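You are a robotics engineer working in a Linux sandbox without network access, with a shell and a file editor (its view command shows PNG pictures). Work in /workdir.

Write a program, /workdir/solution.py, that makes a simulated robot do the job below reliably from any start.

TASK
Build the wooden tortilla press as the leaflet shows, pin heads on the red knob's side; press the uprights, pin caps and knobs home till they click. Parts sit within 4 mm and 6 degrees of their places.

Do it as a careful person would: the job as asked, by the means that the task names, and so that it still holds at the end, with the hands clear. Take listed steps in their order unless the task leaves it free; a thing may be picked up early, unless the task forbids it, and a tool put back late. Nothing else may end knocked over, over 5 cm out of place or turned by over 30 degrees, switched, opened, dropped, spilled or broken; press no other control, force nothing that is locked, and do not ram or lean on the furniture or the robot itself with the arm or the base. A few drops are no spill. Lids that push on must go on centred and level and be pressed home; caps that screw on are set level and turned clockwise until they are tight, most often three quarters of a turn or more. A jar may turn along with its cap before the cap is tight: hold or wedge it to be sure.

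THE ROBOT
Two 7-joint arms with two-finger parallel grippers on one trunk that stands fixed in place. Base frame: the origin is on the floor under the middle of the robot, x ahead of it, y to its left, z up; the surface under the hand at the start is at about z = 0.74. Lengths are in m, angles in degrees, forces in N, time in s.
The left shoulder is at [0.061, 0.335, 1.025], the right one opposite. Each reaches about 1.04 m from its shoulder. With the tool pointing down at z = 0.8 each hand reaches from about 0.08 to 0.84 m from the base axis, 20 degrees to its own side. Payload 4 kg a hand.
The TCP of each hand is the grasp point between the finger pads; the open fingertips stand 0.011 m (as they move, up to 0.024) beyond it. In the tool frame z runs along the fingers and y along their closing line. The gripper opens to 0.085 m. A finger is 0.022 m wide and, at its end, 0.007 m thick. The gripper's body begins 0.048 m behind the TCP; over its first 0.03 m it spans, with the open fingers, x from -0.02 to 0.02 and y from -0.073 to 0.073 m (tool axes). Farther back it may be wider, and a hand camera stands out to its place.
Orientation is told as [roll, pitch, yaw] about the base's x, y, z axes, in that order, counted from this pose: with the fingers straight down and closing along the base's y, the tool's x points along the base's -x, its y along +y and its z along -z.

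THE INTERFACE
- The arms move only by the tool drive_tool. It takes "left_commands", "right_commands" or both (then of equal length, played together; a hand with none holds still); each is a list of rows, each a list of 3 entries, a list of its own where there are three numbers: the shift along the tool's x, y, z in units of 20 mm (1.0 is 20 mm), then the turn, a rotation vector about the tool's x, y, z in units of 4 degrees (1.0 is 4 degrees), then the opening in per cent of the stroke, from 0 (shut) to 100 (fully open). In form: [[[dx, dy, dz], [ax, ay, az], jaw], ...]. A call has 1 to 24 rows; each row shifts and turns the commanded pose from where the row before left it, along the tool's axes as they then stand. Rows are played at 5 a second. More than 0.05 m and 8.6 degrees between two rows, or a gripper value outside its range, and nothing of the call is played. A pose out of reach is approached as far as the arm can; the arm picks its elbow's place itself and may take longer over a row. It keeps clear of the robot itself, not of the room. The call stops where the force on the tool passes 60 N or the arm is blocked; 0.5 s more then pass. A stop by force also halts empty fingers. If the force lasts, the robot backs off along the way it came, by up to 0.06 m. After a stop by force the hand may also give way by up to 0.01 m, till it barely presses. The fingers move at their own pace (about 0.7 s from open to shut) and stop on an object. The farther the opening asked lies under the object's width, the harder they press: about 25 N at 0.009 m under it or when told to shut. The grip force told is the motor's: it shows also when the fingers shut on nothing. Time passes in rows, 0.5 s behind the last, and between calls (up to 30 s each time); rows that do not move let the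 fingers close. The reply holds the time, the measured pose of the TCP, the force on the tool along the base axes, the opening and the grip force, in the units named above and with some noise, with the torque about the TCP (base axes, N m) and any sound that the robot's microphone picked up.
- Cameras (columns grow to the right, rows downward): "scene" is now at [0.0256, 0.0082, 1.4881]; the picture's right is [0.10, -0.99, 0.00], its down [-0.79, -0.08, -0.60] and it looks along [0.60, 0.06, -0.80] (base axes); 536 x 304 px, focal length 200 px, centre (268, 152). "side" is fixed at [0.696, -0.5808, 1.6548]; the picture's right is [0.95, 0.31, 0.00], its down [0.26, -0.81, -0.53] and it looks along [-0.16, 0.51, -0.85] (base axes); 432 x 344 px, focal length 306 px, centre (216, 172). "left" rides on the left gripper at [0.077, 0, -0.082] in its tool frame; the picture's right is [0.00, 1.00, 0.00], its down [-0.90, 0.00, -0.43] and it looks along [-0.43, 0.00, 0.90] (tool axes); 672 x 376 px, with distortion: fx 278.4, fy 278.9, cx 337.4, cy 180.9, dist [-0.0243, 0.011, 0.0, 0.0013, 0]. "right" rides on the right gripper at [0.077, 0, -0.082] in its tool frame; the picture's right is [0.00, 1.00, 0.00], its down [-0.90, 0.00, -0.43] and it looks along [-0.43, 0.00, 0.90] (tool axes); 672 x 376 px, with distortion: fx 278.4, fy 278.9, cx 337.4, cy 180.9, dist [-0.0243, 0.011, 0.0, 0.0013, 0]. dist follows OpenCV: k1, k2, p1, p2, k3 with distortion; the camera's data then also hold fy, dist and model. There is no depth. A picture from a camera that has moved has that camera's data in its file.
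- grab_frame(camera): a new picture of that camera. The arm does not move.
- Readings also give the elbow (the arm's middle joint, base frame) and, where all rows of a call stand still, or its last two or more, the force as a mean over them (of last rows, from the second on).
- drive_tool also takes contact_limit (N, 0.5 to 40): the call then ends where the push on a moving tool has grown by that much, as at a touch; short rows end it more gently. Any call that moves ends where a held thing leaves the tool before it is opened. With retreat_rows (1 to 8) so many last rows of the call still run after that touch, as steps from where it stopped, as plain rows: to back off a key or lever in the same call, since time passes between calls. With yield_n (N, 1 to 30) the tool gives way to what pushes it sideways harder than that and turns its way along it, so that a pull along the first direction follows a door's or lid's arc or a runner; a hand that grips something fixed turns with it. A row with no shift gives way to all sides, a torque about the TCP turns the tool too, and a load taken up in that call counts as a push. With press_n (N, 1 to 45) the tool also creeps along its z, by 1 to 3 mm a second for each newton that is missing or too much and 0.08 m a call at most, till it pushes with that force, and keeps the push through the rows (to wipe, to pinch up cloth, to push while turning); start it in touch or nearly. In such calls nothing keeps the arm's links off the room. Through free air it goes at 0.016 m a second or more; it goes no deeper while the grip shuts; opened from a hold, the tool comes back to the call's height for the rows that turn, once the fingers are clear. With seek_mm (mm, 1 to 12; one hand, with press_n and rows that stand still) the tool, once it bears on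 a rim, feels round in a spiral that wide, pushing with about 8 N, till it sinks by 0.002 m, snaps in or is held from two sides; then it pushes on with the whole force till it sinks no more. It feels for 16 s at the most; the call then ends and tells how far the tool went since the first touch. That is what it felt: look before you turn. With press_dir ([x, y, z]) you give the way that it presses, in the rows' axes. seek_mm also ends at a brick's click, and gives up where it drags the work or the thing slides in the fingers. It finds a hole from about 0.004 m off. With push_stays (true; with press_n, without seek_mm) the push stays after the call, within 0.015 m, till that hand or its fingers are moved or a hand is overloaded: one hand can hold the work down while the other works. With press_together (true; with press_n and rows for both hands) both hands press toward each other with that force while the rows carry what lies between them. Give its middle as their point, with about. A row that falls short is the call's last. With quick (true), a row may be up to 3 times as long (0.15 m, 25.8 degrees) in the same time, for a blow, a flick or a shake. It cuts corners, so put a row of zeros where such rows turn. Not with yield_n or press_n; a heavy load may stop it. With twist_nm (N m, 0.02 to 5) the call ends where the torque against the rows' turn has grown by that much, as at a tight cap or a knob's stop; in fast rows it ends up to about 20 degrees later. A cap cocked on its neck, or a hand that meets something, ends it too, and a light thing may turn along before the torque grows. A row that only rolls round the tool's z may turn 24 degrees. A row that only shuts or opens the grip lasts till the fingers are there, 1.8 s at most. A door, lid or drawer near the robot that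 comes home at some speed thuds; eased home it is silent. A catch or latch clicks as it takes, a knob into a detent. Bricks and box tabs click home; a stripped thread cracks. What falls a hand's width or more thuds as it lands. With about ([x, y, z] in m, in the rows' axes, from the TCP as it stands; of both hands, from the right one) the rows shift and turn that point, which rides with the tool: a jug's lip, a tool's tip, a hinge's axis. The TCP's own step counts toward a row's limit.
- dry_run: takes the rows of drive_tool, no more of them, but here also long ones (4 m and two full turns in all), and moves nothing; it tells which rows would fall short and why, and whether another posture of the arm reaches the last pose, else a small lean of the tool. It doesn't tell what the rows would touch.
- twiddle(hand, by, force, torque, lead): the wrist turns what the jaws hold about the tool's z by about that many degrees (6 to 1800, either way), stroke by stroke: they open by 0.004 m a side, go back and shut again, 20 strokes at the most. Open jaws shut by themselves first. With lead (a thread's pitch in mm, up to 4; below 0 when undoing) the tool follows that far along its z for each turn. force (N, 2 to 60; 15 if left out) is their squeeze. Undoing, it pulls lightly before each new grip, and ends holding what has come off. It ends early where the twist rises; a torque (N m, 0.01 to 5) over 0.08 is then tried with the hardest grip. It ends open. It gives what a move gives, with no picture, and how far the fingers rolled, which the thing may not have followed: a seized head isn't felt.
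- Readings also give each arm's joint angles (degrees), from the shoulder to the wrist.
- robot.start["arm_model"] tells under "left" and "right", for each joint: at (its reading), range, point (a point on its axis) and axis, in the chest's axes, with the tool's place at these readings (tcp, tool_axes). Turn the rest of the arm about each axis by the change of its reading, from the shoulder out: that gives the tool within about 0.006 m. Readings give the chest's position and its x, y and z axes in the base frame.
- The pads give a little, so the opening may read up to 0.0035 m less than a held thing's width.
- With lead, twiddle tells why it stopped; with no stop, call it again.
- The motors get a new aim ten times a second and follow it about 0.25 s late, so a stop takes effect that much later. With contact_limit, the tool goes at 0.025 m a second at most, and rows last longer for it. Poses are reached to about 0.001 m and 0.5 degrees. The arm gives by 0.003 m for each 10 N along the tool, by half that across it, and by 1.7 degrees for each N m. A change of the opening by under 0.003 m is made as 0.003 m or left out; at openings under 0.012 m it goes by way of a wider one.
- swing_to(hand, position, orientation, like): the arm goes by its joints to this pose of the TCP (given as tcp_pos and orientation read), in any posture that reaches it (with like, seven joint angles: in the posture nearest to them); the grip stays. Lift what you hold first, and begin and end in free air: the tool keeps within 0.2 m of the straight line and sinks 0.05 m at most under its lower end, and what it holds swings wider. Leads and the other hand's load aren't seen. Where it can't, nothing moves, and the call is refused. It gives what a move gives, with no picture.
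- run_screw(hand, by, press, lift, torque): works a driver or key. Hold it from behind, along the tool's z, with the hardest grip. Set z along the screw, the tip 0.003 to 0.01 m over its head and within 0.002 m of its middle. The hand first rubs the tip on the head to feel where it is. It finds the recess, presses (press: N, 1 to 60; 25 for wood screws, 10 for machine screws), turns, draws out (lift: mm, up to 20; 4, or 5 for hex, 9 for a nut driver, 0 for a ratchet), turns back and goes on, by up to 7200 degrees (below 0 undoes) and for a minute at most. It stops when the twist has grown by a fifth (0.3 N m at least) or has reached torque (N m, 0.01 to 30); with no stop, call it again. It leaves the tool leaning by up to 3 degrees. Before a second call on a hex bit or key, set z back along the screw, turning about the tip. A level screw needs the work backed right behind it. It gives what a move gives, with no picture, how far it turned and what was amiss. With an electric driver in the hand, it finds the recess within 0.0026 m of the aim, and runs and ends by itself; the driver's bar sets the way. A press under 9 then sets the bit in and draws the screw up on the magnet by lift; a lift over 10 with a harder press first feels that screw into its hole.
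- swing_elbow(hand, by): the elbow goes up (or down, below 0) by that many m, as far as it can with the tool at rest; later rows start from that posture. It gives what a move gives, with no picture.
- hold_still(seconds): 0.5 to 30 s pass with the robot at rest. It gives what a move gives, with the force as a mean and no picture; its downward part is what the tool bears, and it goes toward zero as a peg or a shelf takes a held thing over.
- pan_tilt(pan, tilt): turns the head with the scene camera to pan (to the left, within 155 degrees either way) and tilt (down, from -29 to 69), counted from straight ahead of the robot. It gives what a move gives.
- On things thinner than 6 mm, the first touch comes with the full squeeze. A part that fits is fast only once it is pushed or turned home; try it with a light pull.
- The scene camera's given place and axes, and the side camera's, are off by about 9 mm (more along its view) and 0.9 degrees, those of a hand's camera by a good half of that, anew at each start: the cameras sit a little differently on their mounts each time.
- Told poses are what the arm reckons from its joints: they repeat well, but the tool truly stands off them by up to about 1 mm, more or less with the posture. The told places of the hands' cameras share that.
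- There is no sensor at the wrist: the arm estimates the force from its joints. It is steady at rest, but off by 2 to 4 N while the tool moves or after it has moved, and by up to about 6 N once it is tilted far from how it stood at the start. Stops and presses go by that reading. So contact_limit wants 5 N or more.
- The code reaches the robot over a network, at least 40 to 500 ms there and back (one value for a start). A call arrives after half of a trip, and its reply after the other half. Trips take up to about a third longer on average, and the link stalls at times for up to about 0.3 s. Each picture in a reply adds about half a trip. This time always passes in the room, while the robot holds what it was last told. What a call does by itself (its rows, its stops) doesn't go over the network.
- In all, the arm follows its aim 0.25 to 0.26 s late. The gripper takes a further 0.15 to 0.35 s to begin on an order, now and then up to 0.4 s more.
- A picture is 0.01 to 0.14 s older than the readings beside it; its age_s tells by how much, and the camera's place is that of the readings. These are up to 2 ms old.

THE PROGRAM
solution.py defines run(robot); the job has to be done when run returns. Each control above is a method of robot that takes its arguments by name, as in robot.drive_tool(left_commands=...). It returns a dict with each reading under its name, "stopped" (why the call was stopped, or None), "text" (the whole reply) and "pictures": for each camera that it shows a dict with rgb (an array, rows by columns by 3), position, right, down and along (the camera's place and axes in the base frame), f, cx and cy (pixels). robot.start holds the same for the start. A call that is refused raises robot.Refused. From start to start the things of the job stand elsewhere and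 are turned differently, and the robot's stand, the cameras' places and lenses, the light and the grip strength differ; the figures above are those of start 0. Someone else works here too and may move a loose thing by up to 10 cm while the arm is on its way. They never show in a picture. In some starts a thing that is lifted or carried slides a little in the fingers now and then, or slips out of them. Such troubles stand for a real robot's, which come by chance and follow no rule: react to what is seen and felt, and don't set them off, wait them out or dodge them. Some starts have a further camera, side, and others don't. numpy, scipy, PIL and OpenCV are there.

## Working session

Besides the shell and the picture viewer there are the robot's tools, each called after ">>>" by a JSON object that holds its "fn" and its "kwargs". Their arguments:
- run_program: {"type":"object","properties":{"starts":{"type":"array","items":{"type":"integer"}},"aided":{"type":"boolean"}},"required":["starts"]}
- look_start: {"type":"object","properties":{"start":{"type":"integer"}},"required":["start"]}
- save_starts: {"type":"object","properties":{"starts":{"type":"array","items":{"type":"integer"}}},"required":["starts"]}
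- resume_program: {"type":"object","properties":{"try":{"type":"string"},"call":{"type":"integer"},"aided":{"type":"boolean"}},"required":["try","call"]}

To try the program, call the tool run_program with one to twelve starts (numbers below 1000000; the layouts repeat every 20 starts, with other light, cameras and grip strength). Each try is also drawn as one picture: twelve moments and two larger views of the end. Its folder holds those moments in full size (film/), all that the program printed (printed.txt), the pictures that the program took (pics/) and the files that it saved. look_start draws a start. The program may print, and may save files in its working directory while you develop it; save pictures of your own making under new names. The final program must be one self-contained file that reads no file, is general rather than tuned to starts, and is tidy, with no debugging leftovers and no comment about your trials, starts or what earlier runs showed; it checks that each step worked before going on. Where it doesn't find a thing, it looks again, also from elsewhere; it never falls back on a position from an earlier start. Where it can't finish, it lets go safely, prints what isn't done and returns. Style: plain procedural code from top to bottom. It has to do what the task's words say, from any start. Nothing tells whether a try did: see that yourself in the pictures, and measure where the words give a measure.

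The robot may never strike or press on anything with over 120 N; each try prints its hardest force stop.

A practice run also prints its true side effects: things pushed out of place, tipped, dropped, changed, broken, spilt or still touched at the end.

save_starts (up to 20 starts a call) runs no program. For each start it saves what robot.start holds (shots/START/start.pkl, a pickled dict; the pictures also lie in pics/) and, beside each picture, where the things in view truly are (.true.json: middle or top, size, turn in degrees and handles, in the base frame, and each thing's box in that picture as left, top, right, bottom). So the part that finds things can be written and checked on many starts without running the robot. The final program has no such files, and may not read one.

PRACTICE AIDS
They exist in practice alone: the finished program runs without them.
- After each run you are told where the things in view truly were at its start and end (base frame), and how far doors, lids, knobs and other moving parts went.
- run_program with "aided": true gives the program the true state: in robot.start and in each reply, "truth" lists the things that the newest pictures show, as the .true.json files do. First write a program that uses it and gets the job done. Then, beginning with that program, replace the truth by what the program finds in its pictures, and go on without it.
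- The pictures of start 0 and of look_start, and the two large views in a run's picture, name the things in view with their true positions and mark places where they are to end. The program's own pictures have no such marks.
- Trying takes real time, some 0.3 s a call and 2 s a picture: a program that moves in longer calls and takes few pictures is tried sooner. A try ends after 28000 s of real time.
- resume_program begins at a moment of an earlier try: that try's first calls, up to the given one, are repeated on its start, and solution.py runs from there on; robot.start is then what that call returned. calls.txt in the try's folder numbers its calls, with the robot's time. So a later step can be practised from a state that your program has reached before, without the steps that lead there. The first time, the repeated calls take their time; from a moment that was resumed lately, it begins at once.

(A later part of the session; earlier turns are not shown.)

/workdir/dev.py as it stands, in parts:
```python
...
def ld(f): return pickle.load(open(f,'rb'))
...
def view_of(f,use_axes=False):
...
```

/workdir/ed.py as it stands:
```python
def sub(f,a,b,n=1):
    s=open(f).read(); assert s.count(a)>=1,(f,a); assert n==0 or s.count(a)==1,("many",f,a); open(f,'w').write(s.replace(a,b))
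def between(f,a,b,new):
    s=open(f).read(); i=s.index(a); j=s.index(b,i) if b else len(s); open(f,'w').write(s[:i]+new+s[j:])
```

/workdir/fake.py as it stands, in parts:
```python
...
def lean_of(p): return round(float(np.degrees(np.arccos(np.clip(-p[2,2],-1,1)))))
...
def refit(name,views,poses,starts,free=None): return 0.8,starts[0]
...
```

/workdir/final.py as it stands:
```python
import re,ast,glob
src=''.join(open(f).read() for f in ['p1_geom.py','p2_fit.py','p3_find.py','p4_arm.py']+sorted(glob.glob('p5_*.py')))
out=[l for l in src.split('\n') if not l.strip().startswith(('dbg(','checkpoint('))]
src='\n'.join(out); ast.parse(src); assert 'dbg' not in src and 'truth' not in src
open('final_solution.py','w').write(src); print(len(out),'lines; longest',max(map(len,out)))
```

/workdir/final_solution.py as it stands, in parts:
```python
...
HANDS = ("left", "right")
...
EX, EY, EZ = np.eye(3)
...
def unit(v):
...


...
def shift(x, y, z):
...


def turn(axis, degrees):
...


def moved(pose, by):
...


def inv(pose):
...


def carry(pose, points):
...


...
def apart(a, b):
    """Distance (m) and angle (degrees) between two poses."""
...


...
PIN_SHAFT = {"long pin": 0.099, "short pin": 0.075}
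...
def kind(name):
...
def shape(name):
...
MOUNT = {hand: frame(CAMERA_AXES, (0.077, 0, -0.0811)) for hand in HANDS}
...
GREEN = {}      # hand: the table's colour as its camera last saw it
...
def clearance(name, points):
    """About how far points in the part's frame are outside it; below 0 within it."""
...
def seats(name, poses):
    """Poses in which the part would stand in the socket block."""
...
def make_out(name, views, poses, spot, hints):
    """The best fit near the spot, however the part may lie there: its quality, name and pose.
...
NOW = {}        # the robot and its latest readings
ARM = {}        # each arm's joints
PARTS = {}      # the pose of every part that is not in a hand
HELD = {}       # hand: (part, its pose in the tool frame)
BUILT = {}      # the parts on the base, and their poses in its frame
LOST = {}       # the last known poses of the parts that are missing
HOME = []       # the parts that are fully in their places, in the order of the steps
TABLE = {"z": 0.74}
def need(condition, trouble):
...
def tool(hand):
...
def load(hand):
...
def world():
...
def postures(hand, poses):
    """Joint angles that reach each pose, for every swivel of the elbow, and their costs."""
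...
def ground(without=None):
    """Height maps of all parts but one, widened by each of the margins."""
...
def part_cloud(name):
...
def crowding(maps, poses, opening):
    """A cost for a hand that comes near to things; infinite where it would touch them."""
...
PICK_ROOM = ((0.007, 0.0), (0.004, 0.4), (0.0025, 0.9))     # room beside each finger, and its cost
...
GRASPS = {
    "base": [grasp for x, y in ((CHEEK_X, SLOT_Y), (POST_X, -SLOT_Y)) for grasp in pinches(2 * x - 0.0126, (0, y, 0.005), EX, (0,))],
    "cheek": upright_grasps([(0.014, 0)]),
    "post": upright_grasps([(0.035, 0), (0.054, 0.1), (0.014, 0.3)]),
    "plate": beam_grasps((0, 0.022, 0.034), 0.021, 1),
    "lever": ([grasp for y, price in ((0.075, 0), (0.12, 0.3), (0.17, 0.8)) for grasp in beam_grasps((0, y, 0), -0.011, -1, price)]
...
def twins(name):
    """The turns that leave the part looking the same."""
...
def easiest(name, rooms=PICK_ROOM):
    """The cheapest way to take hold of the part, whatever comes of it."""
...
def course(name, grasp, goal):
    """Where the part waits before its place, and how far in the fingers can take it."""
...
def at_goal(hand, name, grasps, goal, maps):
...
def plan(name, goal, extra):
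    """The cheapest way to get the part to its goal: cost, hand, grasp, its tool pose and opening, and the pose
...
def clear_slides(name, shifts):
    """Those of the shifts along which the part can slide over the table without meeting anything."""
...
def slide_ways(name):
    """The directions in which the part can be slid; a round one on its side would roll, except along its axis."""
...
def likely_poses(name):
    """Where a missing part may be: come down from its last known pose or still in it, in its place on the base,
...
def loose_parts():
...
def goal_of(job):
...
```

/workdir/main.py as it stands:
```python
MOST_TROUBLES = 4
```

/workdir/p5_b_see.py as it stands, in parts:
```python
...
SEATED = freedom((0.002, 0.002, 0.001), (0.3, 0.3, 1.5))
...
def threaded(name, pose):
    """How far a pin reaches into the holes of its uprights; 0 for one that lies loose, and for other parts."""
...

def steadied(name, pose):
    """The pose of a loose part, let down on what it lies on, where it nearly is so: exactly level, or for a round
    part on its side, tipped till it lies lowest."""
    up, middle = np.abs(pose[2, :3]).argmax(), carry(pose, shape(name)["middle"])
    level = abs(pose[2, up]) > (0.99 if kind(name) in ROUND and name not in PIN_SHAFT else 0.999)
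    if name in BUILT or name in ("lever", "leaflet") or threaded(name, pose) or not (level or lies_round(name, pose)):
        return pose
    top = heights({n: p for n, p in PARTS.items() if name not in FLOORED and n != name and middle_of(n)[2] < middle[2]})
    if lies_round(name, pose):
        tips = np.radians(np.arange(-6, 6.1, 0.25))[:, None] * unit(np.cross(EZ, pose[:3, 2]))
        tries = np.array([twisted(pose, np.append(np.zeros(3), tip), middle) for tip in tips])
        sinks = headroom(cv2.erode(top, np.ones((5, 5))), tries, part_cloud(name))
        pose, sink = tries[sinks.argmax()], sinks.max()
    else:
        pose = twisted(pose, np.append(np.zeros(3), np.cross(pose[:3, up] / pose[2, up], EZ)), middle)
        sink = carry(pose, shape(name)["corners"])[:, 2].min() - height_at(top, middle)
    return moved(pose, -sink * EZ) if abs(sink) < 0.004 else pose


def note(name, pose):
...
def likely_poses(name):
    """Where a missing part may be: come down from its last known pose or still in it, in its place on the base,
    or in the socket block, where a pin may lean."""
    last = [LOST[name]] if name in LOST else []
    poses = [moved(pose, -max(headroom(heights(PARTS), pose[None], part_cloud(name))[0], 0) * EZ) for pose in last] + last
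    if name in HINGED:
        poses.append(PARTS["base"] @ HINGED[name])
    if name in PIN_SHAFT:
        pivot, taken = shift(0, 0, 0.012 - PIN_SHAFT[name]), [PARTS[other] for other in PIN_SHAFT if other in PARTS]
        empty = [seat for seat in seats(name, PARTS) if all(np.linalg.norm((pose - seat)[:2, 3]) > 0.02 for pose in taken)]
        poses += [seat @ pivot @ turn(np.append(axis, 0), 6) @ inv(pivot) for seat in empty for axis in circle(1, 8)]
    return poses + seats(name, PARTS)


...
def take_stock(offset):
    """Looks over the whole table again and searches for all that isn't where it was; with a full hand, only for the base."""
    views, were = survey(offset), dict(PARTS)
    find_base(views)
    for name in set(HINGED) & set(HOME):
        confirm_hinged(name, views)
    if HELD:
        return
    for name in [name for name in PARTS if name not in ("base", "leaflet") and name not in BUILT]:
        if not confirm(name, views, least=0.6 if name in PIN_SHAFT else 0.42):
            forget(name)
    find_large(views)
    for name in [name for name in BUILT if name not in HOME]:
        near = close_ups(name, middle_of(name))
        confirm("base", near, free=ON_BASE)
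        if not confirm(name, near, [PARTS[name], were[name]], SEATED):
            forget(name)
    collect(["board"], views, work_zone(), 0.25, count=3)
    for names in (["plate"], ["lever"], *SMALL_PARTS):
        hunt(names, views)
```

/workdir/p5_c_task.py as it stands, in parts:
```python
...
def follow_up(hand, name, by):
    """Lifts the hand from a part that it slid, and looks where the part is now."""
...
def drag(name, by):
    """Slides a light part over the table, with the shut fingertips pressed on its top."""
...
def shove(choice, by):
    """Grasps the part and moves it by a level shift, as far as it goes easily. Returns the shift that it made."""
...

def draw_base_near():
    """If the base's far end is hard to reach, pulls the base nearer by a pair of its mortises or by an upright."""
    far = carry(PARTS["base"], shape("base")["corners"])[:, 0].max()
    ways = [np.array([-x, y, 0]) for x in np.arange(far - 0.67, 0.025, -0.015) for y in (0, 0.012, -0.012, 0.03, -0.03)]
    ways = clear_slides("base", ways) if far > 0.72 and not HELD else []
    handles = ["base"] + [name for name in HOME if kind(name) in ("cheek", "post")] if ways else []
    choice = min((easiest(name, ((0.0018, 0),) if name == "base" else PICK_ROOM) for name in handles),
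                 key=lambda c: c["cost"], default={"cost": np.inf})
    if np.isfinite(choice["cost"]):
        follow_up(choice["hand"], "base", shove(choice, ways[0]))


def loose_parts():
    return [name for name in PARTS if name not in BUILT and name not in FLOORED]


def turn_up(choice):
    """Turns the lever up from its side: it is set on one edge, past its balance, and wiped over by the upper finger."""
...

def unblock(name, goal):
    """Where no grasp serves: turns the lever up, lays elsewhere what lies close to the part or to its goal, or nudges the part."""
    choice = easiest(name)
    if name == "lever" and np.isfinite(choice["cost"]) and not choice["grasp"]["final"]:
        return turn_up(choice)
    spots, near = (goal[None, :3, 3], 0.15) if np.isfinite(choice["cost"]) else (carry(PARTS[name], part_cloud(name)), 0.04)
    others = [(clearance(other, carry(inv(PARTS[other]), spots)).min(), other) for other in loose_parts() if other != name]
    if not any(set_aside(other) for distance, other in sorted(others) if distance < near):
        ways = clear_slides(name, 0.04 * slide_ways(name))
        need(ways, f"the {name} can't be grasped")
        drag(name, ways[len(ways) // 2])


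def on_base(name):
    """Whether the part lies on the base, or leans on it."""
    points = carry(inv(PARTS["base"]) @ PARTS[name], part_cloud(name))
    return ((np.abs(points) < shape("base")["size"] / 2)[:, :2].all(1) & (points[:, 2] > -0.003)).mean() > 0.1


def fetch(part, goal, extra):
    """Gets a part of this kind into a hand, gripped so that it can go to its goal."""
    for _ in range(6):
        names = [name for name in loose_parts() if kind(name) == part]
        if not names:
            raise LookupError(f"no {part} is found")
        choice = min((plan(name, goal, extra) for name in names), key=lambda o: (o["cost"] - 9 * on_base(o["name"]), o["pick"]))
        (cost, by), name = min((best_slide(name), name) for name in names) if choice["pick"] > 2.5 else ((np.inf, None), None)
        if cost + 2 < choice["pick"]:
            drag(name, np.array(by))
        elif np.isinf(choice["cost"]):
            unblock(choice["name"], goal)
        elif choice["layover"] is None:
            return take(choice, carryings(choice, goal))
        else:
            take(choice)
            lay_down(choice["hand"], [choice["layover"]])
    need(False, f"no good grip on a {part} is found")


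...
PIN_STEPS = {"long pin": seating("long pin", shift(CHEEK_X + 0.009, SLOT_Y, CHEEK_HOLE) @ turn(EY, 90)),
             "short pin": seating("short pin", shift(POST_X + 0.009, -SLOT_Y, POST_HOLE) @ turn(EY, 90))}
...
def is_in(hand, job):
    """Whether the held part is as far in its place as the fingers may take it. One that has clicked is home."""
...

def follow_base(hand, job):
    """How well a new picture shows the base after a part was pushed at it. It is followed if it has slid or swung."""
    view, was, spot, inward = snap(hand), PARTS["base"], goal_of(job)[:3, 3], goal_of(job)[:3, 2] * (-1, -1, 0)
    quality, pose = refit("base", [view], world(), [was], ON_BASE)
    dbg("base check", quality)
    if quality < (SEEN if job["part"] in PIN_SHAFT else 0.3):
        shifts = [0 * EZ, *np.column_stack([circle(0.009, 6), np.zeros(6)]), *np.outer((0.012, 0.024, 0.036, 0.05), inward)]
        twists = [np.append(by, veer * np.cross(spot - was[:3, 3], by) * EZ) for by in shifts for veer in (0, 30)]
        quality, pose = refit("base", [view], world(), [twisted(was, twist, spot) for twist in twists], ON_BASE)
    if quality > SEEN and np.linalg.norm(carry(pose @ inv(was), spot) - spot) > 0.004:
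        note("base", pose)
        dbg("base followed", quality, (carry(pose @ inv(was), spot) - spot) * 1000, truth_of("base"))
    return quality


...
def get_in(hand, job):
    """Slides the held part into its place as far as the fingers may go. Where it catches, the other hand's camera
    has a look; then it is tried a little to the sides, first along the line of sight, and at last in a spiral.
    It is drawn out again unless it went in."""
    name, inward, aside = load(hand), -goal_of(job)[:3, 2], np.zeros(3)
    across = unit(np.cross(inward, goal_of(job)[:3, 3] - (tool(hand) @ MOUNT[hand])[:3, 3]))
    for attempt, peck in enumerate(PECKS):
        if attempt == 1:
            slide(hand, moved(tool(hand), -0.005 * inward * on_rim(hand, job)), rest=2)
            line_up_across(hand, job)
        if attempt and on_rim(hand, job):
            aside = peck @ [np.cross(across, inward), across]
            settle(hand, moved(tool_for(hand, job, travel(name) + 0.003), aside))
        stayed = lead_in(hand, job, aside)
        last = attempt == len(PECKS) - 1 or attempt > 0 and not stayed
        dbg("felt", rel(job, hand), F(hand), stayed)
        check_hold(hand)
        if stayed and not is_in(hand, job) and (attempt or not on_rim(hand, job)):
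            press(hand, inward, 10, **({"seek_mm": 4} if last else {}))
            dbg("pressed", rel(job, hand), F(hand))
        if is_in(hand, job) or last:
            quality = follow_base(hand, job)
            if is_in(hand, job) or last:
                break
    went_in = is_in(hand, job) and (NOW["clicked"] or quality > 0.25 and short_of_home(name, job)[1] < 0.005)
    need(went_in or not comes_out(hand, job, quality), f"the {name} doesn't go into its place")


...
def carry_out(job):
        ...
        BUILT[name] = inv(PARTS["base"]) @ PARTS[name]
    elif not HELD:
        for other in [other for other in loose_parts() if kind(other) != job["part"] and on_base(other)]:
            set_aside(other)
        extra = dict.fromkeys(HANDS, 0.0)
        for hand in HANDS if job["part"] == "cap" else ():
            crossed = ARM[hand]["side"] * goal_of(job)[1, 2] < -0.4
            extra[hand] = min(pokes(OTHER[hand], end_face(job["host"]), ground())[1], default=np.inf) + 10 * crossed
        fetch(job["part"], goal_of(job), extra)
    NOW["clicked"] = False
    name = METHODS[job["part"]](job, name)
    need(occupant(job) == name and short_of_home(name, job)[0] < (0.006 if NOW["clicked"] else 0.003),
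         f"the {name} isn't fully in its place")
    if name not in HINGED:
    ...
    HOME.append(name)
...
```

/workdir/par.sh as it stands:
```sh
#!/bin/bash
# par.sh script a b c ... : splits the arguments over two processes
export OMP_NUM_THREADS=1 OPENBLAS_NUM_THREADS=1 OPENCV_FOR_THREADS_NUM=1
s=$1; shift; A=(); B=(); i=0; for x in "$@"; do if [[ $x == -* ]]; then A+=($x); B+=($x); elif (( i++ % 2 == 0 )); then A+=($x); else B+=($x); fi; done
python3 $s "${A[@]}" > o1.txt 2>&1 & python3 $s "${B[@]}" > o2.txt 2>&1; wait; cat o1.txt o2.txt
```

```bash
cd /workdir; cat > t242.py <<'E'
exec(open("dev.py").read())
d=ld('runs/041_start242/ck0486.pkl')
for k in "PARTS HELD BUILT TABLE MOUNT GREEN ARM NOW".split(): globals()[k].update(d[k])
HOME.extend(d["HOME"])
v=ld(sorted(glob.glob('runs/041_start242/v07*.pkl'))[0]); NOW.update(v['r'])
job=d['more']['steps'][3]; g=goal_of(job); print(g); print({n:p[:3,3].round(3) for n,p in PARTS.items()})
name='long pin'; maps=ground(name)
print('far',carry(PARTS["base"], shape("base")["corners"])[:, 0].max())
for h in HANDS: print(h, at_goal(h,name,GRASPS[name],g,maps)[0].round(1))
for drop in PARTS.copy():
    if drop in BUILT or drop in('base',name): continue
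    p=PARTS.pop(drop); maps=ground(name)
    print(drop,[at_goal(h,name,GRASPS[name],g,maps)[0].min().round(1) for h in HANDS]); PARTS[drop]=p
print([ (round(clearance(o, carry(inv(PARTS[o]), g[None,:3,3])).min(),3),o) for o in loose_parts()])
print(easiest(name)['cost'], plan(name,g,dict.fromkeys(HANDS,0.))['cost'])
E
time python3 t242.py
```

```text
[[ 0.      0.9984  0.0565  0.7104]
 [-0.      0.0565 -0.9984 -0.082 ]
 [-1.      0.      0.      0.7918]
 [ 0.      0.      0.      1.    ]]
{'base': array([ 0.598, -0.045,  0.772]), 'block': array([ 0.625, -0.36 ,  0.768]), 'leaflet': array([ 0.843, -0.078,  0.74 ]), 'board': array([0.603, 0.232, 0.746]), 'post 1': array([ 0.801, -0.442,  0.749]), 'post 2': array([ 0.752, -0.38 ,  0.749]), 'short pin': array([ 0.62 , -0.444,  0.821]), 'cap 1': array([ 0.62 , -0.333,  0.768]), 'cap 2': array([ 0.62 , -0.275,  0.768]), 'red knob': array([ 0.555, -0.305,  0.768]), 'green knob': array([ 0.555, -0.41 ,  0.768]), 'cheek 1': array([ 0.706, -0.005,  0.772]), 'cheek 2': array([ 0.71 , -0.073,  0.772]), 'plate': array([ 0.599, -0.045,  0.772]), 'lever': array([0.517, 0.07 , 0.756]), 'long pin': array([0.535, 0.189, 0.757])}
far 0.7430073845750037
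left [inf inf inf inf inf inf inf inf inf inf inf inf inf inf inf inf inf inf inf inf inf inf inf inf inf inf inf inf inf inf inf inf inf inf inf inf inf inf inf inf inf inf]
right [inf inf inf inf inf inf inf inf inf inf inf inf inf inf inf inf inf inf inf inf inf inf inf inf inf inf inf inf inf inf inf inf inf inf inf inf inf inf inf inf inf inf]
block [np.float64(inf), np.float64(inf)]
leaflet [np.float64(inf), np.float64(inf)]
board [np.float64(inf), np.float64(inf)]
post 1 [np.float64(inf), np.float64(inf)]
post 2 [np.float64(inf), np.float64(inf)]
short pin [np.float64(inf), np.float64(inf)]
cap 1 [np.float64(inf), np.float64(inf)]
cap 2 [np.float64(inf), np.float64(inf)]
red knob [np.float64(inf), np.float64(inf)]
green knob [np.float64(inf), np.float64(inf)]
lever [np.float64(inf), np.float64(inf)]
[(np.float64(0.271), 'long pin'), (np.float64(0.315), 'post 1'), (np.float64(0.224), 'post 2'), (np.float64(0.36), 'short pin'), (np.float64(0.255), 'cap 1'), (np.float64(0.203), 'cap 2'), (np.float64(0.258), 'red knob'), (np.float64(0.342), 'green knob'), (np.float64(0.143), 'lever')]
0.2556027731676466 inf
real	0m1.823s
user	0m1.922s
sys	0m0.064s
```

```bash
cd /workdir; cat >> t242.py <<'E'
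keep=dict(PARTS)
for n in list(PARTS):
    if n not in BUILT and n not in('base',name): PARTS.pop(n)
maps=ground(name)
for h in HANDS: print('bare',h, at_goal(h,name,GRASPS[name],g,maps)[0].round(1))
PARTS.update(keep); maps=ground(name)
for h in HANDS:
  for gr in GRASPS[name]:
    if not gr['final']: continue
    c=course(name,gr,g); st=[(s@twins(name)@gr['pose']) for s in c]
    ok=(st[0][:,2,2]<-0.1)
    pr=[postures(h,s)[1].min(1) for s in st]; cr=[crowding(maps,s,gr['width']) for s in st]
    print(h,round(lean_of(gr['pose'])) if 'lean_of' in globals() else np.degrees(np.arccos(-gr['pose'][2,2])).round(),'ok',ok.sum(),'reach',(ok&np.isfinite(pr[0])&np.isfinite(pr[1])).sum(),'room',(ok&np.isfinite(cr[0])).sum(),(ok&np.isfinite(cr[1])).sum(), 'both',(ok&np.isfinite(pr[0])&np.isfinite(pr[1])&np.isfinite(cr[0])&np.isfinite(cr[1])).sum())
E
python3 t242.py | tail -n +21 | head -70; sed -n 149,156p runs/041_start242/log.txt | cut -c1-200;  grep -n "bring long" runs/041_start242/log.txt
```

```text
0.2556027731676466 inf
bare left [inf inf inf inf inf inf inf inf inf inf inf inf inf inf inf inf inf inf inf inf inf inf inf inf inf inf inf inf inf inf inf inf inf inf inf inf inf inf inf inf inf inf]
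bare right [inf inf inf inf inf inf inf inf inf inf inf inf inf inf inf inf inf inf inf inf inf inf inf inf inf inf inf inf inf inf inf inf inf inf inf inf inf inf inf inf inf inf]
left 0.0 ok 0 reach 0 room 0 0 both 0
left 0.0 ok 0 reach 0 room 0 0 both 0
left 0.0 ok 0 reach 0 room 0 0 both 0
left 0.0 ok 0 reach 0 room 0 0 both 0
left 15.0 ok 9 reach 0 room 0 0 both 0
left 15.0 ok 9 reach 0 room 0 0 both 0
left 15.0 ok 9 reach 0 room 0 0 both 0
left 15.0 ok 9 reach 0 room 0 1 both 0
left 30.0 ok 11 reach 0 room 0 0 both 0
left 30.0 ok 11 reach 0 room 6 0 both 0
left 30.0 ok 11 reach 0 room 0 0 both 0
left 30.0 ok 11 reach 0 room 6 3 both 0
left 38.0 ok 11 reach 0 room 7 0 both 0
left 38.0 ok 11 reach 0 room 6 0 both 0
left 38.0 ok 11 reach 0 room 7 3 both 0
left 38.0 ok 11 reach 0 room 6 3 both 0
left 45.0 ok 11 reach 0 room 8 0 both 0
left 45.0 ok 11 reach 0 room 7 0 both 0
left 45.0 ok 11 reach 0 room 8 3 both 0
left 45.0 ok 11 reach 0 room 7 3 both 0
left 52.0 ok 11 reach 0 room 7 0 both 0
left 52.0 ok 11 reach 0 room 7 0 both 0
left 52.0 ok 11 reach 0 room 7 2 both 0
left 52.0 ok 11 reach 0 room 7 2 both 0
left 60.0 ok 11 reach 0 room 7 0 both 0
left 60.0 ok 11 reach 0 room 7 0 both 0
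left 60.0 ok 11 reach 0 room 7 2 both 0
left 60.0 ok 11 reach 0 room 7 2 both 0
left 75.0 ok 11 reach 0 room 7 2 both 0
left 75.0 ok 11 reach 0 room 7 2 both 0
left 75.0 ok 11 reach 0 room 7 2 both 0
left 75.0 ok 11 reach 0 room 7 2 both 0
left 90.0 ok 11 reach 4 room 7 2 both 0
left 90.0 ok 11 reach 4 room 7 2 both 0
left 105.0 ok 11 reach 5 room 7 2 both 0
left 105.0 ok 11 reach 5 room 7 2 both 0
right 0.0 ok 0 reach 0 room 0 0 both 0
right 0.0 ok 0 reach 0 room 0 0 both 0
right 0.0 ok 0 reach 0 room 0 0 both 0
right 0.0 ok 0 reach 0 room 0 0 both 0
right 15.0 ok 9 reach 5 room 0 0 both 0
right 15.0 ok 9 reach 5 room 0 0 both 0
right 15.0 ok 9 reach 5 room 0 0 both 0
right 15.0 ok 9 reach 5 room 0 1 both 0
right 30.0 ok 11 reach 6 room 0 0 both 0
right 30.0 ok 11 reach 6 room 6 0 both 0
right 30.0 ok 11 reach 6 room 0 0 both 0
right 30.0 ok 11 reach 6 room 6 3 both 0
right 38.0 ok 11 reach 6 room 7 0 both 0
right 38.0 ok 11 reach 6 room 6 0 both 0
right 38.0 ok 11 reach 6 room 7 3 both 0
right 38.0 ok 11 reach 6 room 6 3 both 0
right 45.0 ok 11 reach 6 room 8 0 both 0
right 45.0 ok 11 reach 6 room 7 0 both 0
right 45.0 ok 11 reach 6 room 8 3 both 0
right 45.0 ok 11 reach 6 room 7 3 both 0
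right 52.0 ok 11 reach 6 room 7 0 both 0
right 52.0 ok 11 reach 6 room 7 0 both 0
right 52.0 ok 11 reach 6 room 7 2 both 0
right 52.0 ok 11 reach 6 room 7 2 both 0
right 60.0 ok 11 reach 6 room 7 0 both 0
right 60.0 ok 11 reach 6 room 7 0 both 0
right 60.0 ok 11 reach 6 room 7 2 both 0
right 60.0 ok 11 reach 6 room 7 2 both 0
right 75.0 ok 11 reach 6 room 7 2 both 0
right 75.0 ok 11 reach 6 room 7 2 both 0
right 75.0 ok 11 reach 6 room 7 2 both 0
[299 516s/78] STEP 3 long pin
[299 516s/78] CHECKPOINT step
[299 516s/78] take long pin right cost 1.8821 lean 45 45 open 0.036 False
[306 530s/79] confirm long pin 0.7896 [1.4 0.6]
[306 530s/79] sight 48 long pin err [ 0.6 -1.2  0.2] tilt 0/180 
[313 541s/79] shut 0.0216 24.9 [ 0.9  0.  -0.7]
[316 543s/79] grip long pin 0.8836 [-0.7  0.1  0.5] [-0.1  1.2  0.1]
[316 543s/79] sight 49  long pin err [ 1.1 -0.8  0.2] tilt 0/180
157:[316 543s/79] bring long pin 1.3677 0.026 46
```

```bash
cd /workdir; cat > e.py <<'E'
from ed import *
f='p5_c_task.py'
between(f,'def draw_base_near():','def loose_parts():','''def slide_base(by):
    """Slides the base by a pair of its mortises or by an upright, if it can be grasped so."""
    handles = ["base"] + [name for name in HOME if kind(name) in ("cheek", "post")]
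    choice = min((easiest(name, ((0.0018, 0),) if name == "base" else PICK_ROOM) for name in handles), key=lambda c: c["cost"])
    if np.isfinite(choice["cost"]):
        follow_up(choice["hand"], "base", shove(choice, by))
    return np.isfinite(choice["cost"])


def draw_base_near():
    """If the base's far end is hard to reach, pulls the base nearer."""
    far = carry(PARTS["base"], shape("base")["corners"])[:, 0].max()
    ways = [np.array([-x, y, 0]) for x in np.arange(far - 0.67, 0.025, -0.015) for y in (0, 0.012, -0.012, 0.03, -0.03)]
    ways = clear_slides("base", ways) if far > 0.72 and not HELD else []
    if ways:
        slide_base(ways[0])


def placing_cost(name, job, by=(0, 0, 0)):
    """What it would cost to bring the part to its place, with the base shifted so."""
    was = PARTS["base"]
    note("base", moved(was, by))
    goal, maps = goal_of(job), ground(name)
    note("base", was)
    return min(at_goal(hand, name, GRASPS[kind(name)], goal, maps)[0].min() for hand in HANDS)


''')
between(f,'def unblock(name, goal):','def on_base(name):','''def unblock(name, job):
    """Where no grasp serves: turns the lever up, lays elsewhere what lies close to the part or to its place,
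    or else nudges the base or the part."""
    choice, place = easiest(name), goal_of(job)[None, :3, 3]
    if name == "lever" and np.isfinite(choice["cost"]) and not choice["grasp"]["final"]:
        return turn_up(choice)
    spots, near = (place, 0.15) if np.isfinite(choice["cost"]) else (carry(PARTS[name], part_cloud(name)), 0.04)
    others = [(clearance(other, carry(inv(PARTS[other]), spots)).min(), other) for other in loose_parts() if other != name]
    if any(set_aside(other) for distance, other in sorted(others) if distance < near):
        return
    if np.isinf(placing_cost(name, job)):
        ways = clear_slides("base", [length * way for length in (0.02, 0.04) for way in slide_ways("base")[::2]])
        cost, by = min(((placing_cost(name, job, by) + 20 * np.linalg.norm(by), tuple(by)) for by in ways), default=(np.inf, ()))
        need(np.isfinite(cost) and slide_base(np.array(by)), f"the place of the {name} is out of reach")
    else:
        ways = clear_slides(name, 0.04 * slide_ways(name))
        need(ways, f"the {name} can't be grasped")
        drag(name, ways[len(ways) // 2])


''')
sub(f,'''def fetch(part, goal, extra):
    """Gets a part of this kind into a hand, gripped so that it can go to its goal."""
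    for _ in range(6):
        names = [name for name in loose_parts() if kind(name) == part]
''','''def fetch(job, extra):
    """Gets a part for the step into a hand, gripped so that it can go to its place."""
    part = job["part"]
    for _ in range(6):
        names, goal = [name for name in loose_parts() if kind(name) == part], goal_of(job)
''')
sub(f,'unblock(choice["name"], goal)','unblock(choice["name"], job)')
sub(f,'fetch(job["part"], goal_of(job), extra)','fetch(job, extra)')
sub(f,'''        follow_base(hand, job)
        stayed = np.allclose(was, PARTS["base"])
''','''        stayed = follow_base(hand, job) > 0.25 and np.allclose(was, PARTS["base"])
''')
sub(f,'''    name, inward, aside = load(hand), -goal_of(job)[:3, 2], np.zeros(3)
    across = unit(np.cross(inward, goal_of(job)[:3, 3] - (tool(hand) @ MOUNT[hand])[:3, 3]))
''','''    name, place, inward, aside = load(hand), goal_of(job), -goal_of(job)[:3, 2], np.zeros(3)
    across = unit(np.cross(inward, (place - tool(hand) @ MOUNT[hand])[:3, 3]))
''')
sub(f,'''            if is_in(hand, job) or last:
                break
''','''            if is_in(hand, job) or last or apart(place, goal_of(job))[0] > 0.02:
                break
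''')
sub(f,'np.outer((0.012, 0.024, 0.036, 0.05), inward)','np.outer((0.006, 0.012, 0.018, 0.026, 0.036, 0.05), inward)')
f='p5_b_see.py'
sub(f,'''def steadied(name, pose):''','''def part_way(name):
    """The poses of a pin that was left part of the way in; it droops while only one upright bears it."""
    if name not in PIN_SHAFT or sum(kind(other) == ("cheek" if name == "long pin" else "post") for other in HOME) < 2:
        return []
    hole = goal_of(PIN_STEPS[name]) @ shift(0, 0, -0.009)
    return [hole @ turn(EY, droop) @ shift(0, 0, 0.009 + PIN_SHAFT[name] - depth)
            for depth in np.arange(0.012, PIN_SHAFT[name], 0.008) for droop in (0, 8) if depth < 0.035 or not droop]


def steadied(name, pose):''')
sub(f,'    return poses + seats(name, PARTS)','    return poses + seats(name, PARTS) + part_way(name)')
sub(f,'[PARTS[name], were[name]], SEATED)','[PARTS[name], were[name], *part_way(name)], SEATED)')
E
cp p5_c_task.py bak_c.py; cp p5_b_see.py bak_b.py; python3 e.py
cat > t242.py <<'E'
exec(open("dev.py").read())
d=ld('runs/041_start242/ck0486.pkl')
for k in "PARTS HELD BUILT TABLE MOUNT GREEN ARM NOW".split(): globals()[k].update(d[k])
HOME.extend(d["HOME"])
v=ld(sorted(glob.glob('runs/041_start242/v07*.pkl'))[0]); NOW.update(v['r'])
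job=d['more']['steps'][3]; name='long pin'
def slide_base(by): print('slide',by); return True
def set_aside(o): print('aside',o,easiest(o)['cost']); return False
t=time.time(); unblock(name,job); print(time.time()-t)
ways = clear_slides("base", [length * way for length in (0.02, 0.04) for way in slide_ways("base")[::2]])
for by in ways: print(by, placing_cost(name,job,by))
for p in part_way(name): print(p[:3,3],p[:3,2],threaded(name,p))
print([easiest(n)['cost'] for n in ('cheek 1','cheek 2')])
E
python3 t242.py; for s in 237 238 239 241 244; do echo $s; grep -n "TROUBLE\|make out long\|make out short\|hunted long\|hunted short\|confirm long pin\|confirm short" runs/041_start$s/log.txt | cut -c1-150 | head -14; done
```

```text
aside lever inf
237
125:[242 382s/69] confirm long pin 0.8241 [0.8 0.2]
138:[272 420s/70] TROUBLE test: left half way 
147:[303 463s/76] confirm short pin 0.7311 [1.1 0.4]
153:[323 495s/80] confirm long pin 0.3309 [1.  0.5]
154:[341 523s/85] make out long pin [0.5813 0.2835 0.752 ] [0.39 0.28 0.26 0.23 0.22 0.21]
155:[359 548s/88] make out long pin [0.4953 0.1724 0.7922] [0.31 0.19 0.   0.   0.   0.  ]
158:[359 548s/88] TROUBLE no long pin is found Traceback (most recent call last):
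175:[387 582s/91] confirm short pin 0.7399 [0.2 0.8]
182:[425 640s/97] make out long pin [0.581  0.2841 0.752 ] [0.17 0.17 0.16 0.16 0.16 0.16]
183:[443 666s/100] make out long pin [0.4953 0.1724 0.7922] [0.37 0.28 0.12 0.   0.   0.  ]
188:[443 666s/100] TROUBLE no long pin is found Traceback (most recent call last):
238
127:[242 438s/85] confirm long pin 0.4688 [0.4 0. ]
140:[270 478s/87] TROUBLE test: left half way 
148:[301 520s/91] confirm short pin 0.7186 [0.2 0.3]
154:[321 554s/93] confirm long pin 0.4227 [1.6 0.2]
164:[335 573s/94] confirm long pin 0.3551 [0.8 0. ]
196:[402 673s/101] TROUBLE the cap 1 has missed the pin 
203:[432 728s/109] TROUBLE the cap 1 isn't where it was 
211:[461 766s/113] confirm short pin 0.7568 [0.3 0.3]
216:[481 800s/115] confirm long pin 0.3942 [0.6 0. ]
228:[517 856s/119] TROUBLE the base isn't where it was 
237:[548 898s/136] confirm short pin 0.727 [0.3 0.2]
243:[569 954s/138] confirm long pin 0.2881 [18.2  3.8]
244:[587 984s/142] make out long pin [0.4788 0.1917 0.758 ] [0.21 0.2  0.19 0.16 0.15 0.14]
245:[607 1018s/145] make out long pin [ 0.6348 -0.0297  0.752 ] [0.6  0.6  0.59 0.59 0.57 0.57]
239
132:[259 392s/71] confirm long pin 0.5276 [0.6 0. ]
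145:[287 427s/72] TROUBLE test: left half way 
153:[319 464s/78] confirm short pin 0.8337 [0.3 0.8]
159:[337 491s/80] confirm long pin 0.275 [1.  0.3]
160:[358 524s/84] make out long pin [0.4104 0.0612 0.752 ] [0.13 0.12 0.12 0.11 0.09 0.09]
161:[375 543s/87] make out long pin [0.679  0.5103 0.752 ] [0.21 0.21 0.2  0.18 0.16 0.16]
162:[392 562s/90] make out long pin [0.8479 0.4974 0.752 ] [0.24 0.23 0.22 0.22 0.2  0.19]
163:[413 593s/93] make out long pin [ 0.433  -0.0367  0.7918] [0.27 0.13 0.04 0.   0.   0.  ]
166:[413 593s/93] TROUBLE no long pin is found Traceback (most recent call last):
184:[445 642s/97] confirm short pin 0.8775 [0.9 0.6]
192:[484 705s/106] make out long pin [0.4124 0.0558 0.752 ] [0.14 0.14 0.13 0.1  0.1  0.09]
194:[503 739s/109] make out long pin [0.6718 0.5123 0.752 ] [0.2  0.19 0.19 0.18 0.18 0.16]
195:[523 768s/113] make out long pin [ 0.433  -0.0367  0.7918] [0.23 0.23 0.1  0.   0.   0.  ]
200:[523 768s/113] TROUBLE no long pin is found Traceback (most recent call last):
241
42:[72 152s/54] TROUBLE the base isn't where it was 
53:[102 192s/62] confirm long pin 0.8198 [0.3 1.1]
54:[102 192s/62] confirm short pin 0.7792 [0.3 0.2]
140:[276 495s/86] TROUBLE the plate has slipped out of the fingers 
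147:[305 533s/89] confirm long pin 0.8165 [0.1 0.8]
148:[305 533s/89] confirm short pin 0.76 [0.2 0.4]
181:[370 645s/100] confirm long pin 0.8697 [2.  0.2]
185:[381 661s/100] TROUBLE the long pin has slipped out of the fingers 
193:[412 709s/104] confirm short pin 0.7713 [0.1 0.6]
201:[454 783s/111] make out long pin [ 0.6204 -0.2343  0.802 ] [0.85 0.43 0.34 0.29 0.28 0.28]
202:[454 783s/111] hunted long pin 0.8478 long pin err [ 0.5  0.1 -0.2] tilt 5/174
209:[461 807s/113] confirm long pin 0.7207 [0.4 0.1]
213:[472 822s/113] TROUBLE the long pin has slipped out of the fingers 
220:[503 867s/117] confirm short pin 0.8182 [0.6 0.5]
244
124:[238 408s/69] confirm long pin 0.7856 [0.1 0.2]
137:[267 450s/70] TROUBLE test: left half way 
145:[298 492s/76] confirm short pin 0.7589 [0.1 0.5]
152:[317 524s/79] confirm long pin 0.3767 [0.3 0.6]
161:[336 557s/80] TROUBLE the base isn't where it was 
170:[365 594s/93] confirm short pin 0.7014 [0.4 0.5]
176:[383 631s/95] confirm long pin 0.3548 [1.5 0.8]
186:[399 653s/96] confirm long pin 0.3411 [4.  0.8]
188:[399 653s/96] TROUBLE the long pin isn't fully in its place 
196:[430 695s/101] confirm short pin 0.8128 [0.4 0.6]
203:[449 725s/104] confirm long pin 0.2816 [1.1 0. ]
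204:[467 753s/108] make out long pin [ 0.6214 -0.0915  0.752 ] [0.53 0.52 0.52 0.48 0.47 0.45]
205:[467 753s/108] hunted long pin 0.5273 long pin err [0.3 1.  0.1] tilt 102/78
209:[472 763s/109] confirm long pin 0.6373 [0.7 0.3]Traceback (most recent call last):
  File "/workdir/t242.py", line 9, in <module>
    t=time.time(); unblock(name,job); print(time.time()-t)
                   ~~~~~~~^^^^^^^^^^
  File "p5_c_task.py", line 299, in unblock
    need(np.isfinite(cost) and slide_base(np.array(by)), f"the place of the {name} is out of reach")
    ~~~~^^^^^^^^^^^^^^^^^^^^^^^^^^^^^^^^^^^^^^^^^^^^^^^^^^^^^^^^^^^^^^^^^^^^^^^^^^^^^^^^^^^^^^^^^^^^
  File "p4_arm.py", line 17, in need
    raise RuntimeError(trouble)
RuntimeError: the place of the long pin is out of reach
```

```bash
cd /workdir; sed -i 's/^t=time.time(); unblock(name,job); print(time.time()-t)$//' t242.py; cat >> t242.py <<'E'
for by in [(-0.02,0,0),(-0.04,0,0),(0,-0.02,0),(0,-0.04,0),(0,0.04,0)]: print(by,placing_cost(name,job,by))
print(PARTS['lever'], PARTS['base'], PARTS['board'], shape('board')['size'], shape('base')['size'])
for n in list(PARTS):
    if n in BUILT or n=='base': continue
    p=PARTS.pop(n); print(n,len(clear_slides("base", [0.02 * way for way in slide_ways("base")[::2]]))); PARTS[n]=p
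E
python3 t242.py; sed -n 201,260p runs/041_start242/log.txt | grep lever
```

```text
[0.02 0.   0.  ] inf
[0.0173 0.01   0.    ] inf
[-0.   -0.02  0.  ] inf
[ 0.01   -0.0173  0.    ] inf
[ 0.0173 -0.01    0.    ] inf
[0.04 0.   0.  ] inf
[-0.   -0.04  0.  ] inf
[ 0.02   -0.0346  0.    ] inf
[ 0.0346 -0.02    0.    ] inf
[ 0.7153 -0.1688  0.7918] [ 0.0565 -0.9984  0.    ] 0.011999999999999997
[ 0.7153 -0.1679  0.7784] [ 0.0559 -0.9887 -0.1392] 0.011970804206224733
[ 0.7149 -0.1608  0.7918] [ 0.0565 -0.9984  0.    ] 0.020000000000000004
[ 0.7148 -0.16    0.7795] [ 0.0559 -0.9887 -0.1392] 0.019892948756157297
[ 0.7144 -0.1529  0.7918] [ 0.0565 -0.9984  0.    ] 0.02800000000000001
[ 0.7144 -0.1521  0.7807] [ 0.0559 -0.9887 -0.1392] 0.027815093306089833
[ 0.714  -0.1449  0.7918] [ 0.0565 -0.9984  0.    ] 0.03599999999999999
[ 0.7135 -0.1369  0.7918] [ 0.0565 -0.9984  0.    ] 0.044
[ 0.7131 -0.1289  0.7918] [ 0.0565 -0.9984  0.    ] 0.052000000000000005
[ 0.7126 -0.1209  0.7918] [ 0.0565 -0.9984  0.    ] 0.06000000000000001
[ 0.7122 -0.1129  0.7918] [ 0.0565 -0.9984  0.    ] 0.06800000000000002
[ 0.7117 -0.1049  0.7918] [ 0.0565 -0.9984  0.    ] 0.076
[ 0.7112 -0.0969  0.7918] [ 0.0565 -0.9984  0.    ] 0.08400000000000003
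[ 0.7108 -0.089   0.7918] [ 0.0565 -0.9984  0.    ] 0.09200000000000001
[np.float64(inf), np.float64(inf)]
(-0.02, 0, 0) 1.513534303637175
(-0.04, 0, 0) 1.4235901598805023
(0, -0.02, 0) inf
(0, -0.04, 0) inf
(0, 0.04, 0) 2.06584800016514
[[ 0.0988  0.9946  0.0334  0.5172]
 [-0.9564  0.1041 -0.273   0.0703]
 [-0.275  -0.005   0.9614  0.7563]
 [ 0.      0.      0.      1.    ]] [[ 0.0565  0.9984  0.      0.5981]
 [-0.9984  0.0565  0.     -0.0453]
 [ 0.      0.      1.      0.7718]
 [ 0.      0.      0.      1.    ]] [[-0.0856 -0.9963  0.      0.6032]
 [ 0.9963 -0.0856  0.      0.2323]
 [ 0.      0.      1.      0.746 ]
 [ 0.      0.      0.      1.    ]] [0.27  0.3   0.006] [0.18  0.28  0.032]
block 5
leaflet 5
board 5
post 1 5
post 2 5
short pin 5
cap 1 5
cap 2 5
red knob 5
green knob 5
lever 7
long pin 5
[599 974s/119] confirm lever 0.5068 [2.  8.4]
```

```bash
cd /workdir; cat > t237.py <<'E'
exec(open("dev.py").read())
s=sys.argv[1]; ck=sys.argv[2]
d=ld(f'runs/041_start{s}/ck{ck}.pkl')
for k in "PARTS HELD BUILT TABLE MOUNT GREEN ARM NOW".split(): globals()[k].update(d[k])
HOME.extend(d["HOME"]); LOST.update(d['LOST']); n=d['n']
print(n,HOME,list(LOST))
fs=sorted(glob.glob(f'runs/041_start{s}/v[0-9]*.pkl'))[:n][-4:]
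near=[view_of(f,True) for f in fs]
hints=likely_poses('long pin'); spot=carry(LOST['long pin'],shape('long pin')['middle'])
def dbg(*a): print(*a)
q,_,p=make_out('long pin',near,PARTS,spot,hints); print(q,p[:3,3],p[:3,2],threaded('long pin',p))
q,p=refit('long pin',near,world(),[LOST['long pin'],*part_way('long pin')],SEATED); print('confirm',q,p[:3,3],p[:3,2],threaded('long pin',p))
E
(python3 t237.py 237 0359 > o1.txt 2>&1 & python3 t237.py 239 0413 > o2.txt 2>&1; wait); cat o1.txt o2.txt; grep -h "long pin" runs/041_start237/printed.txt | head
```

```text
60 ['cheek 1', 'cheek 2', 'plate'] ['long pin']
make out long pin [0.4953 0.1724 0.7922] [0.73 0.63 0.62 0.62 0.61 0.61]
0.7323279478227923 [0.4994 0.2789 0.7768] [ 0.0363  0.9823 -0.1836] 0.022205895065159714
confirm 0.5948587682088718 [0.4991 0.279  0.7781] [ 0.0277  0.9891 -0.1447] 0.022809032450998898
71 ['cheek 2', 'cheek 1', 'plate'] ['long pin']
make out long pin [ 0.433  -0.0367  0.7918] [0.74 0.56 0.53 0.53 0.45 0.4 ]
0.7371056111845834 [0.4087 0.0669 0.7777] [-0.2191  0.9601 -0.1737] 0.02257063838747829
confirm 0.5309183695257618 [0.4078 0.0667 0.7792] [-0.2366  0.9611 -0.1428] 0.023089694362893806
Trouble: no long pin is found
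Trouble: no long pin is found
Not done: long pin, cap, red knob, post, post, lever, short pin, cap, green knob
```

```bash
cd /workdir; ./build.sh main.py >/dev/null 2>&1; (timeout 200 ./par.sh fake.py 0 1 2>&1 | tail -8); python3 final.py; python3 lint.py; cp final_solution.py solution.py; cp final_solution.py final_042.py; grep -c dbg solution.py; wc -l solution.py; python3 -c "import solution"
```

```text
START 0     drag post 2 [0.022 0.012 0.   ]
The press is built.
  t=624 cpu=19 calls=350 swings=5/0 | lba:0.2 rch:1.0 lch:1.5 lpl:0.4 rlo:1.6 lca:3.1 rre:0.3 rpo:0.3 DRAG rpo:1.9L rpo:0.6 rle:1.0 rsh:1.1 lca:2.8 rgr:0.2 | refused
START 1     drag cheek 2 [-0.013 -0.022  0.   ]
    drag post 1 [-0.    -0.025  0.   ]
    drag post 2 [-0.032  0.032  0.   ]
The press is built.
  t=716 cpu=27 calls=393 swings=5/0 | lba:0.1 lch:3.7L lch:0.8 DRAG rch:4.4L lch:1.0 lpl:0.6 llo:1.8 rca:3.1 lre:0.3 DRAG rpo:0.9 DRAG lpo:2.6 lle:0.5 lsh:1.2 rca:2.8 lgr:0.2 | refused
2555 lines; longest 140
[]
0 triple blanks
0
2554 solution.py
```

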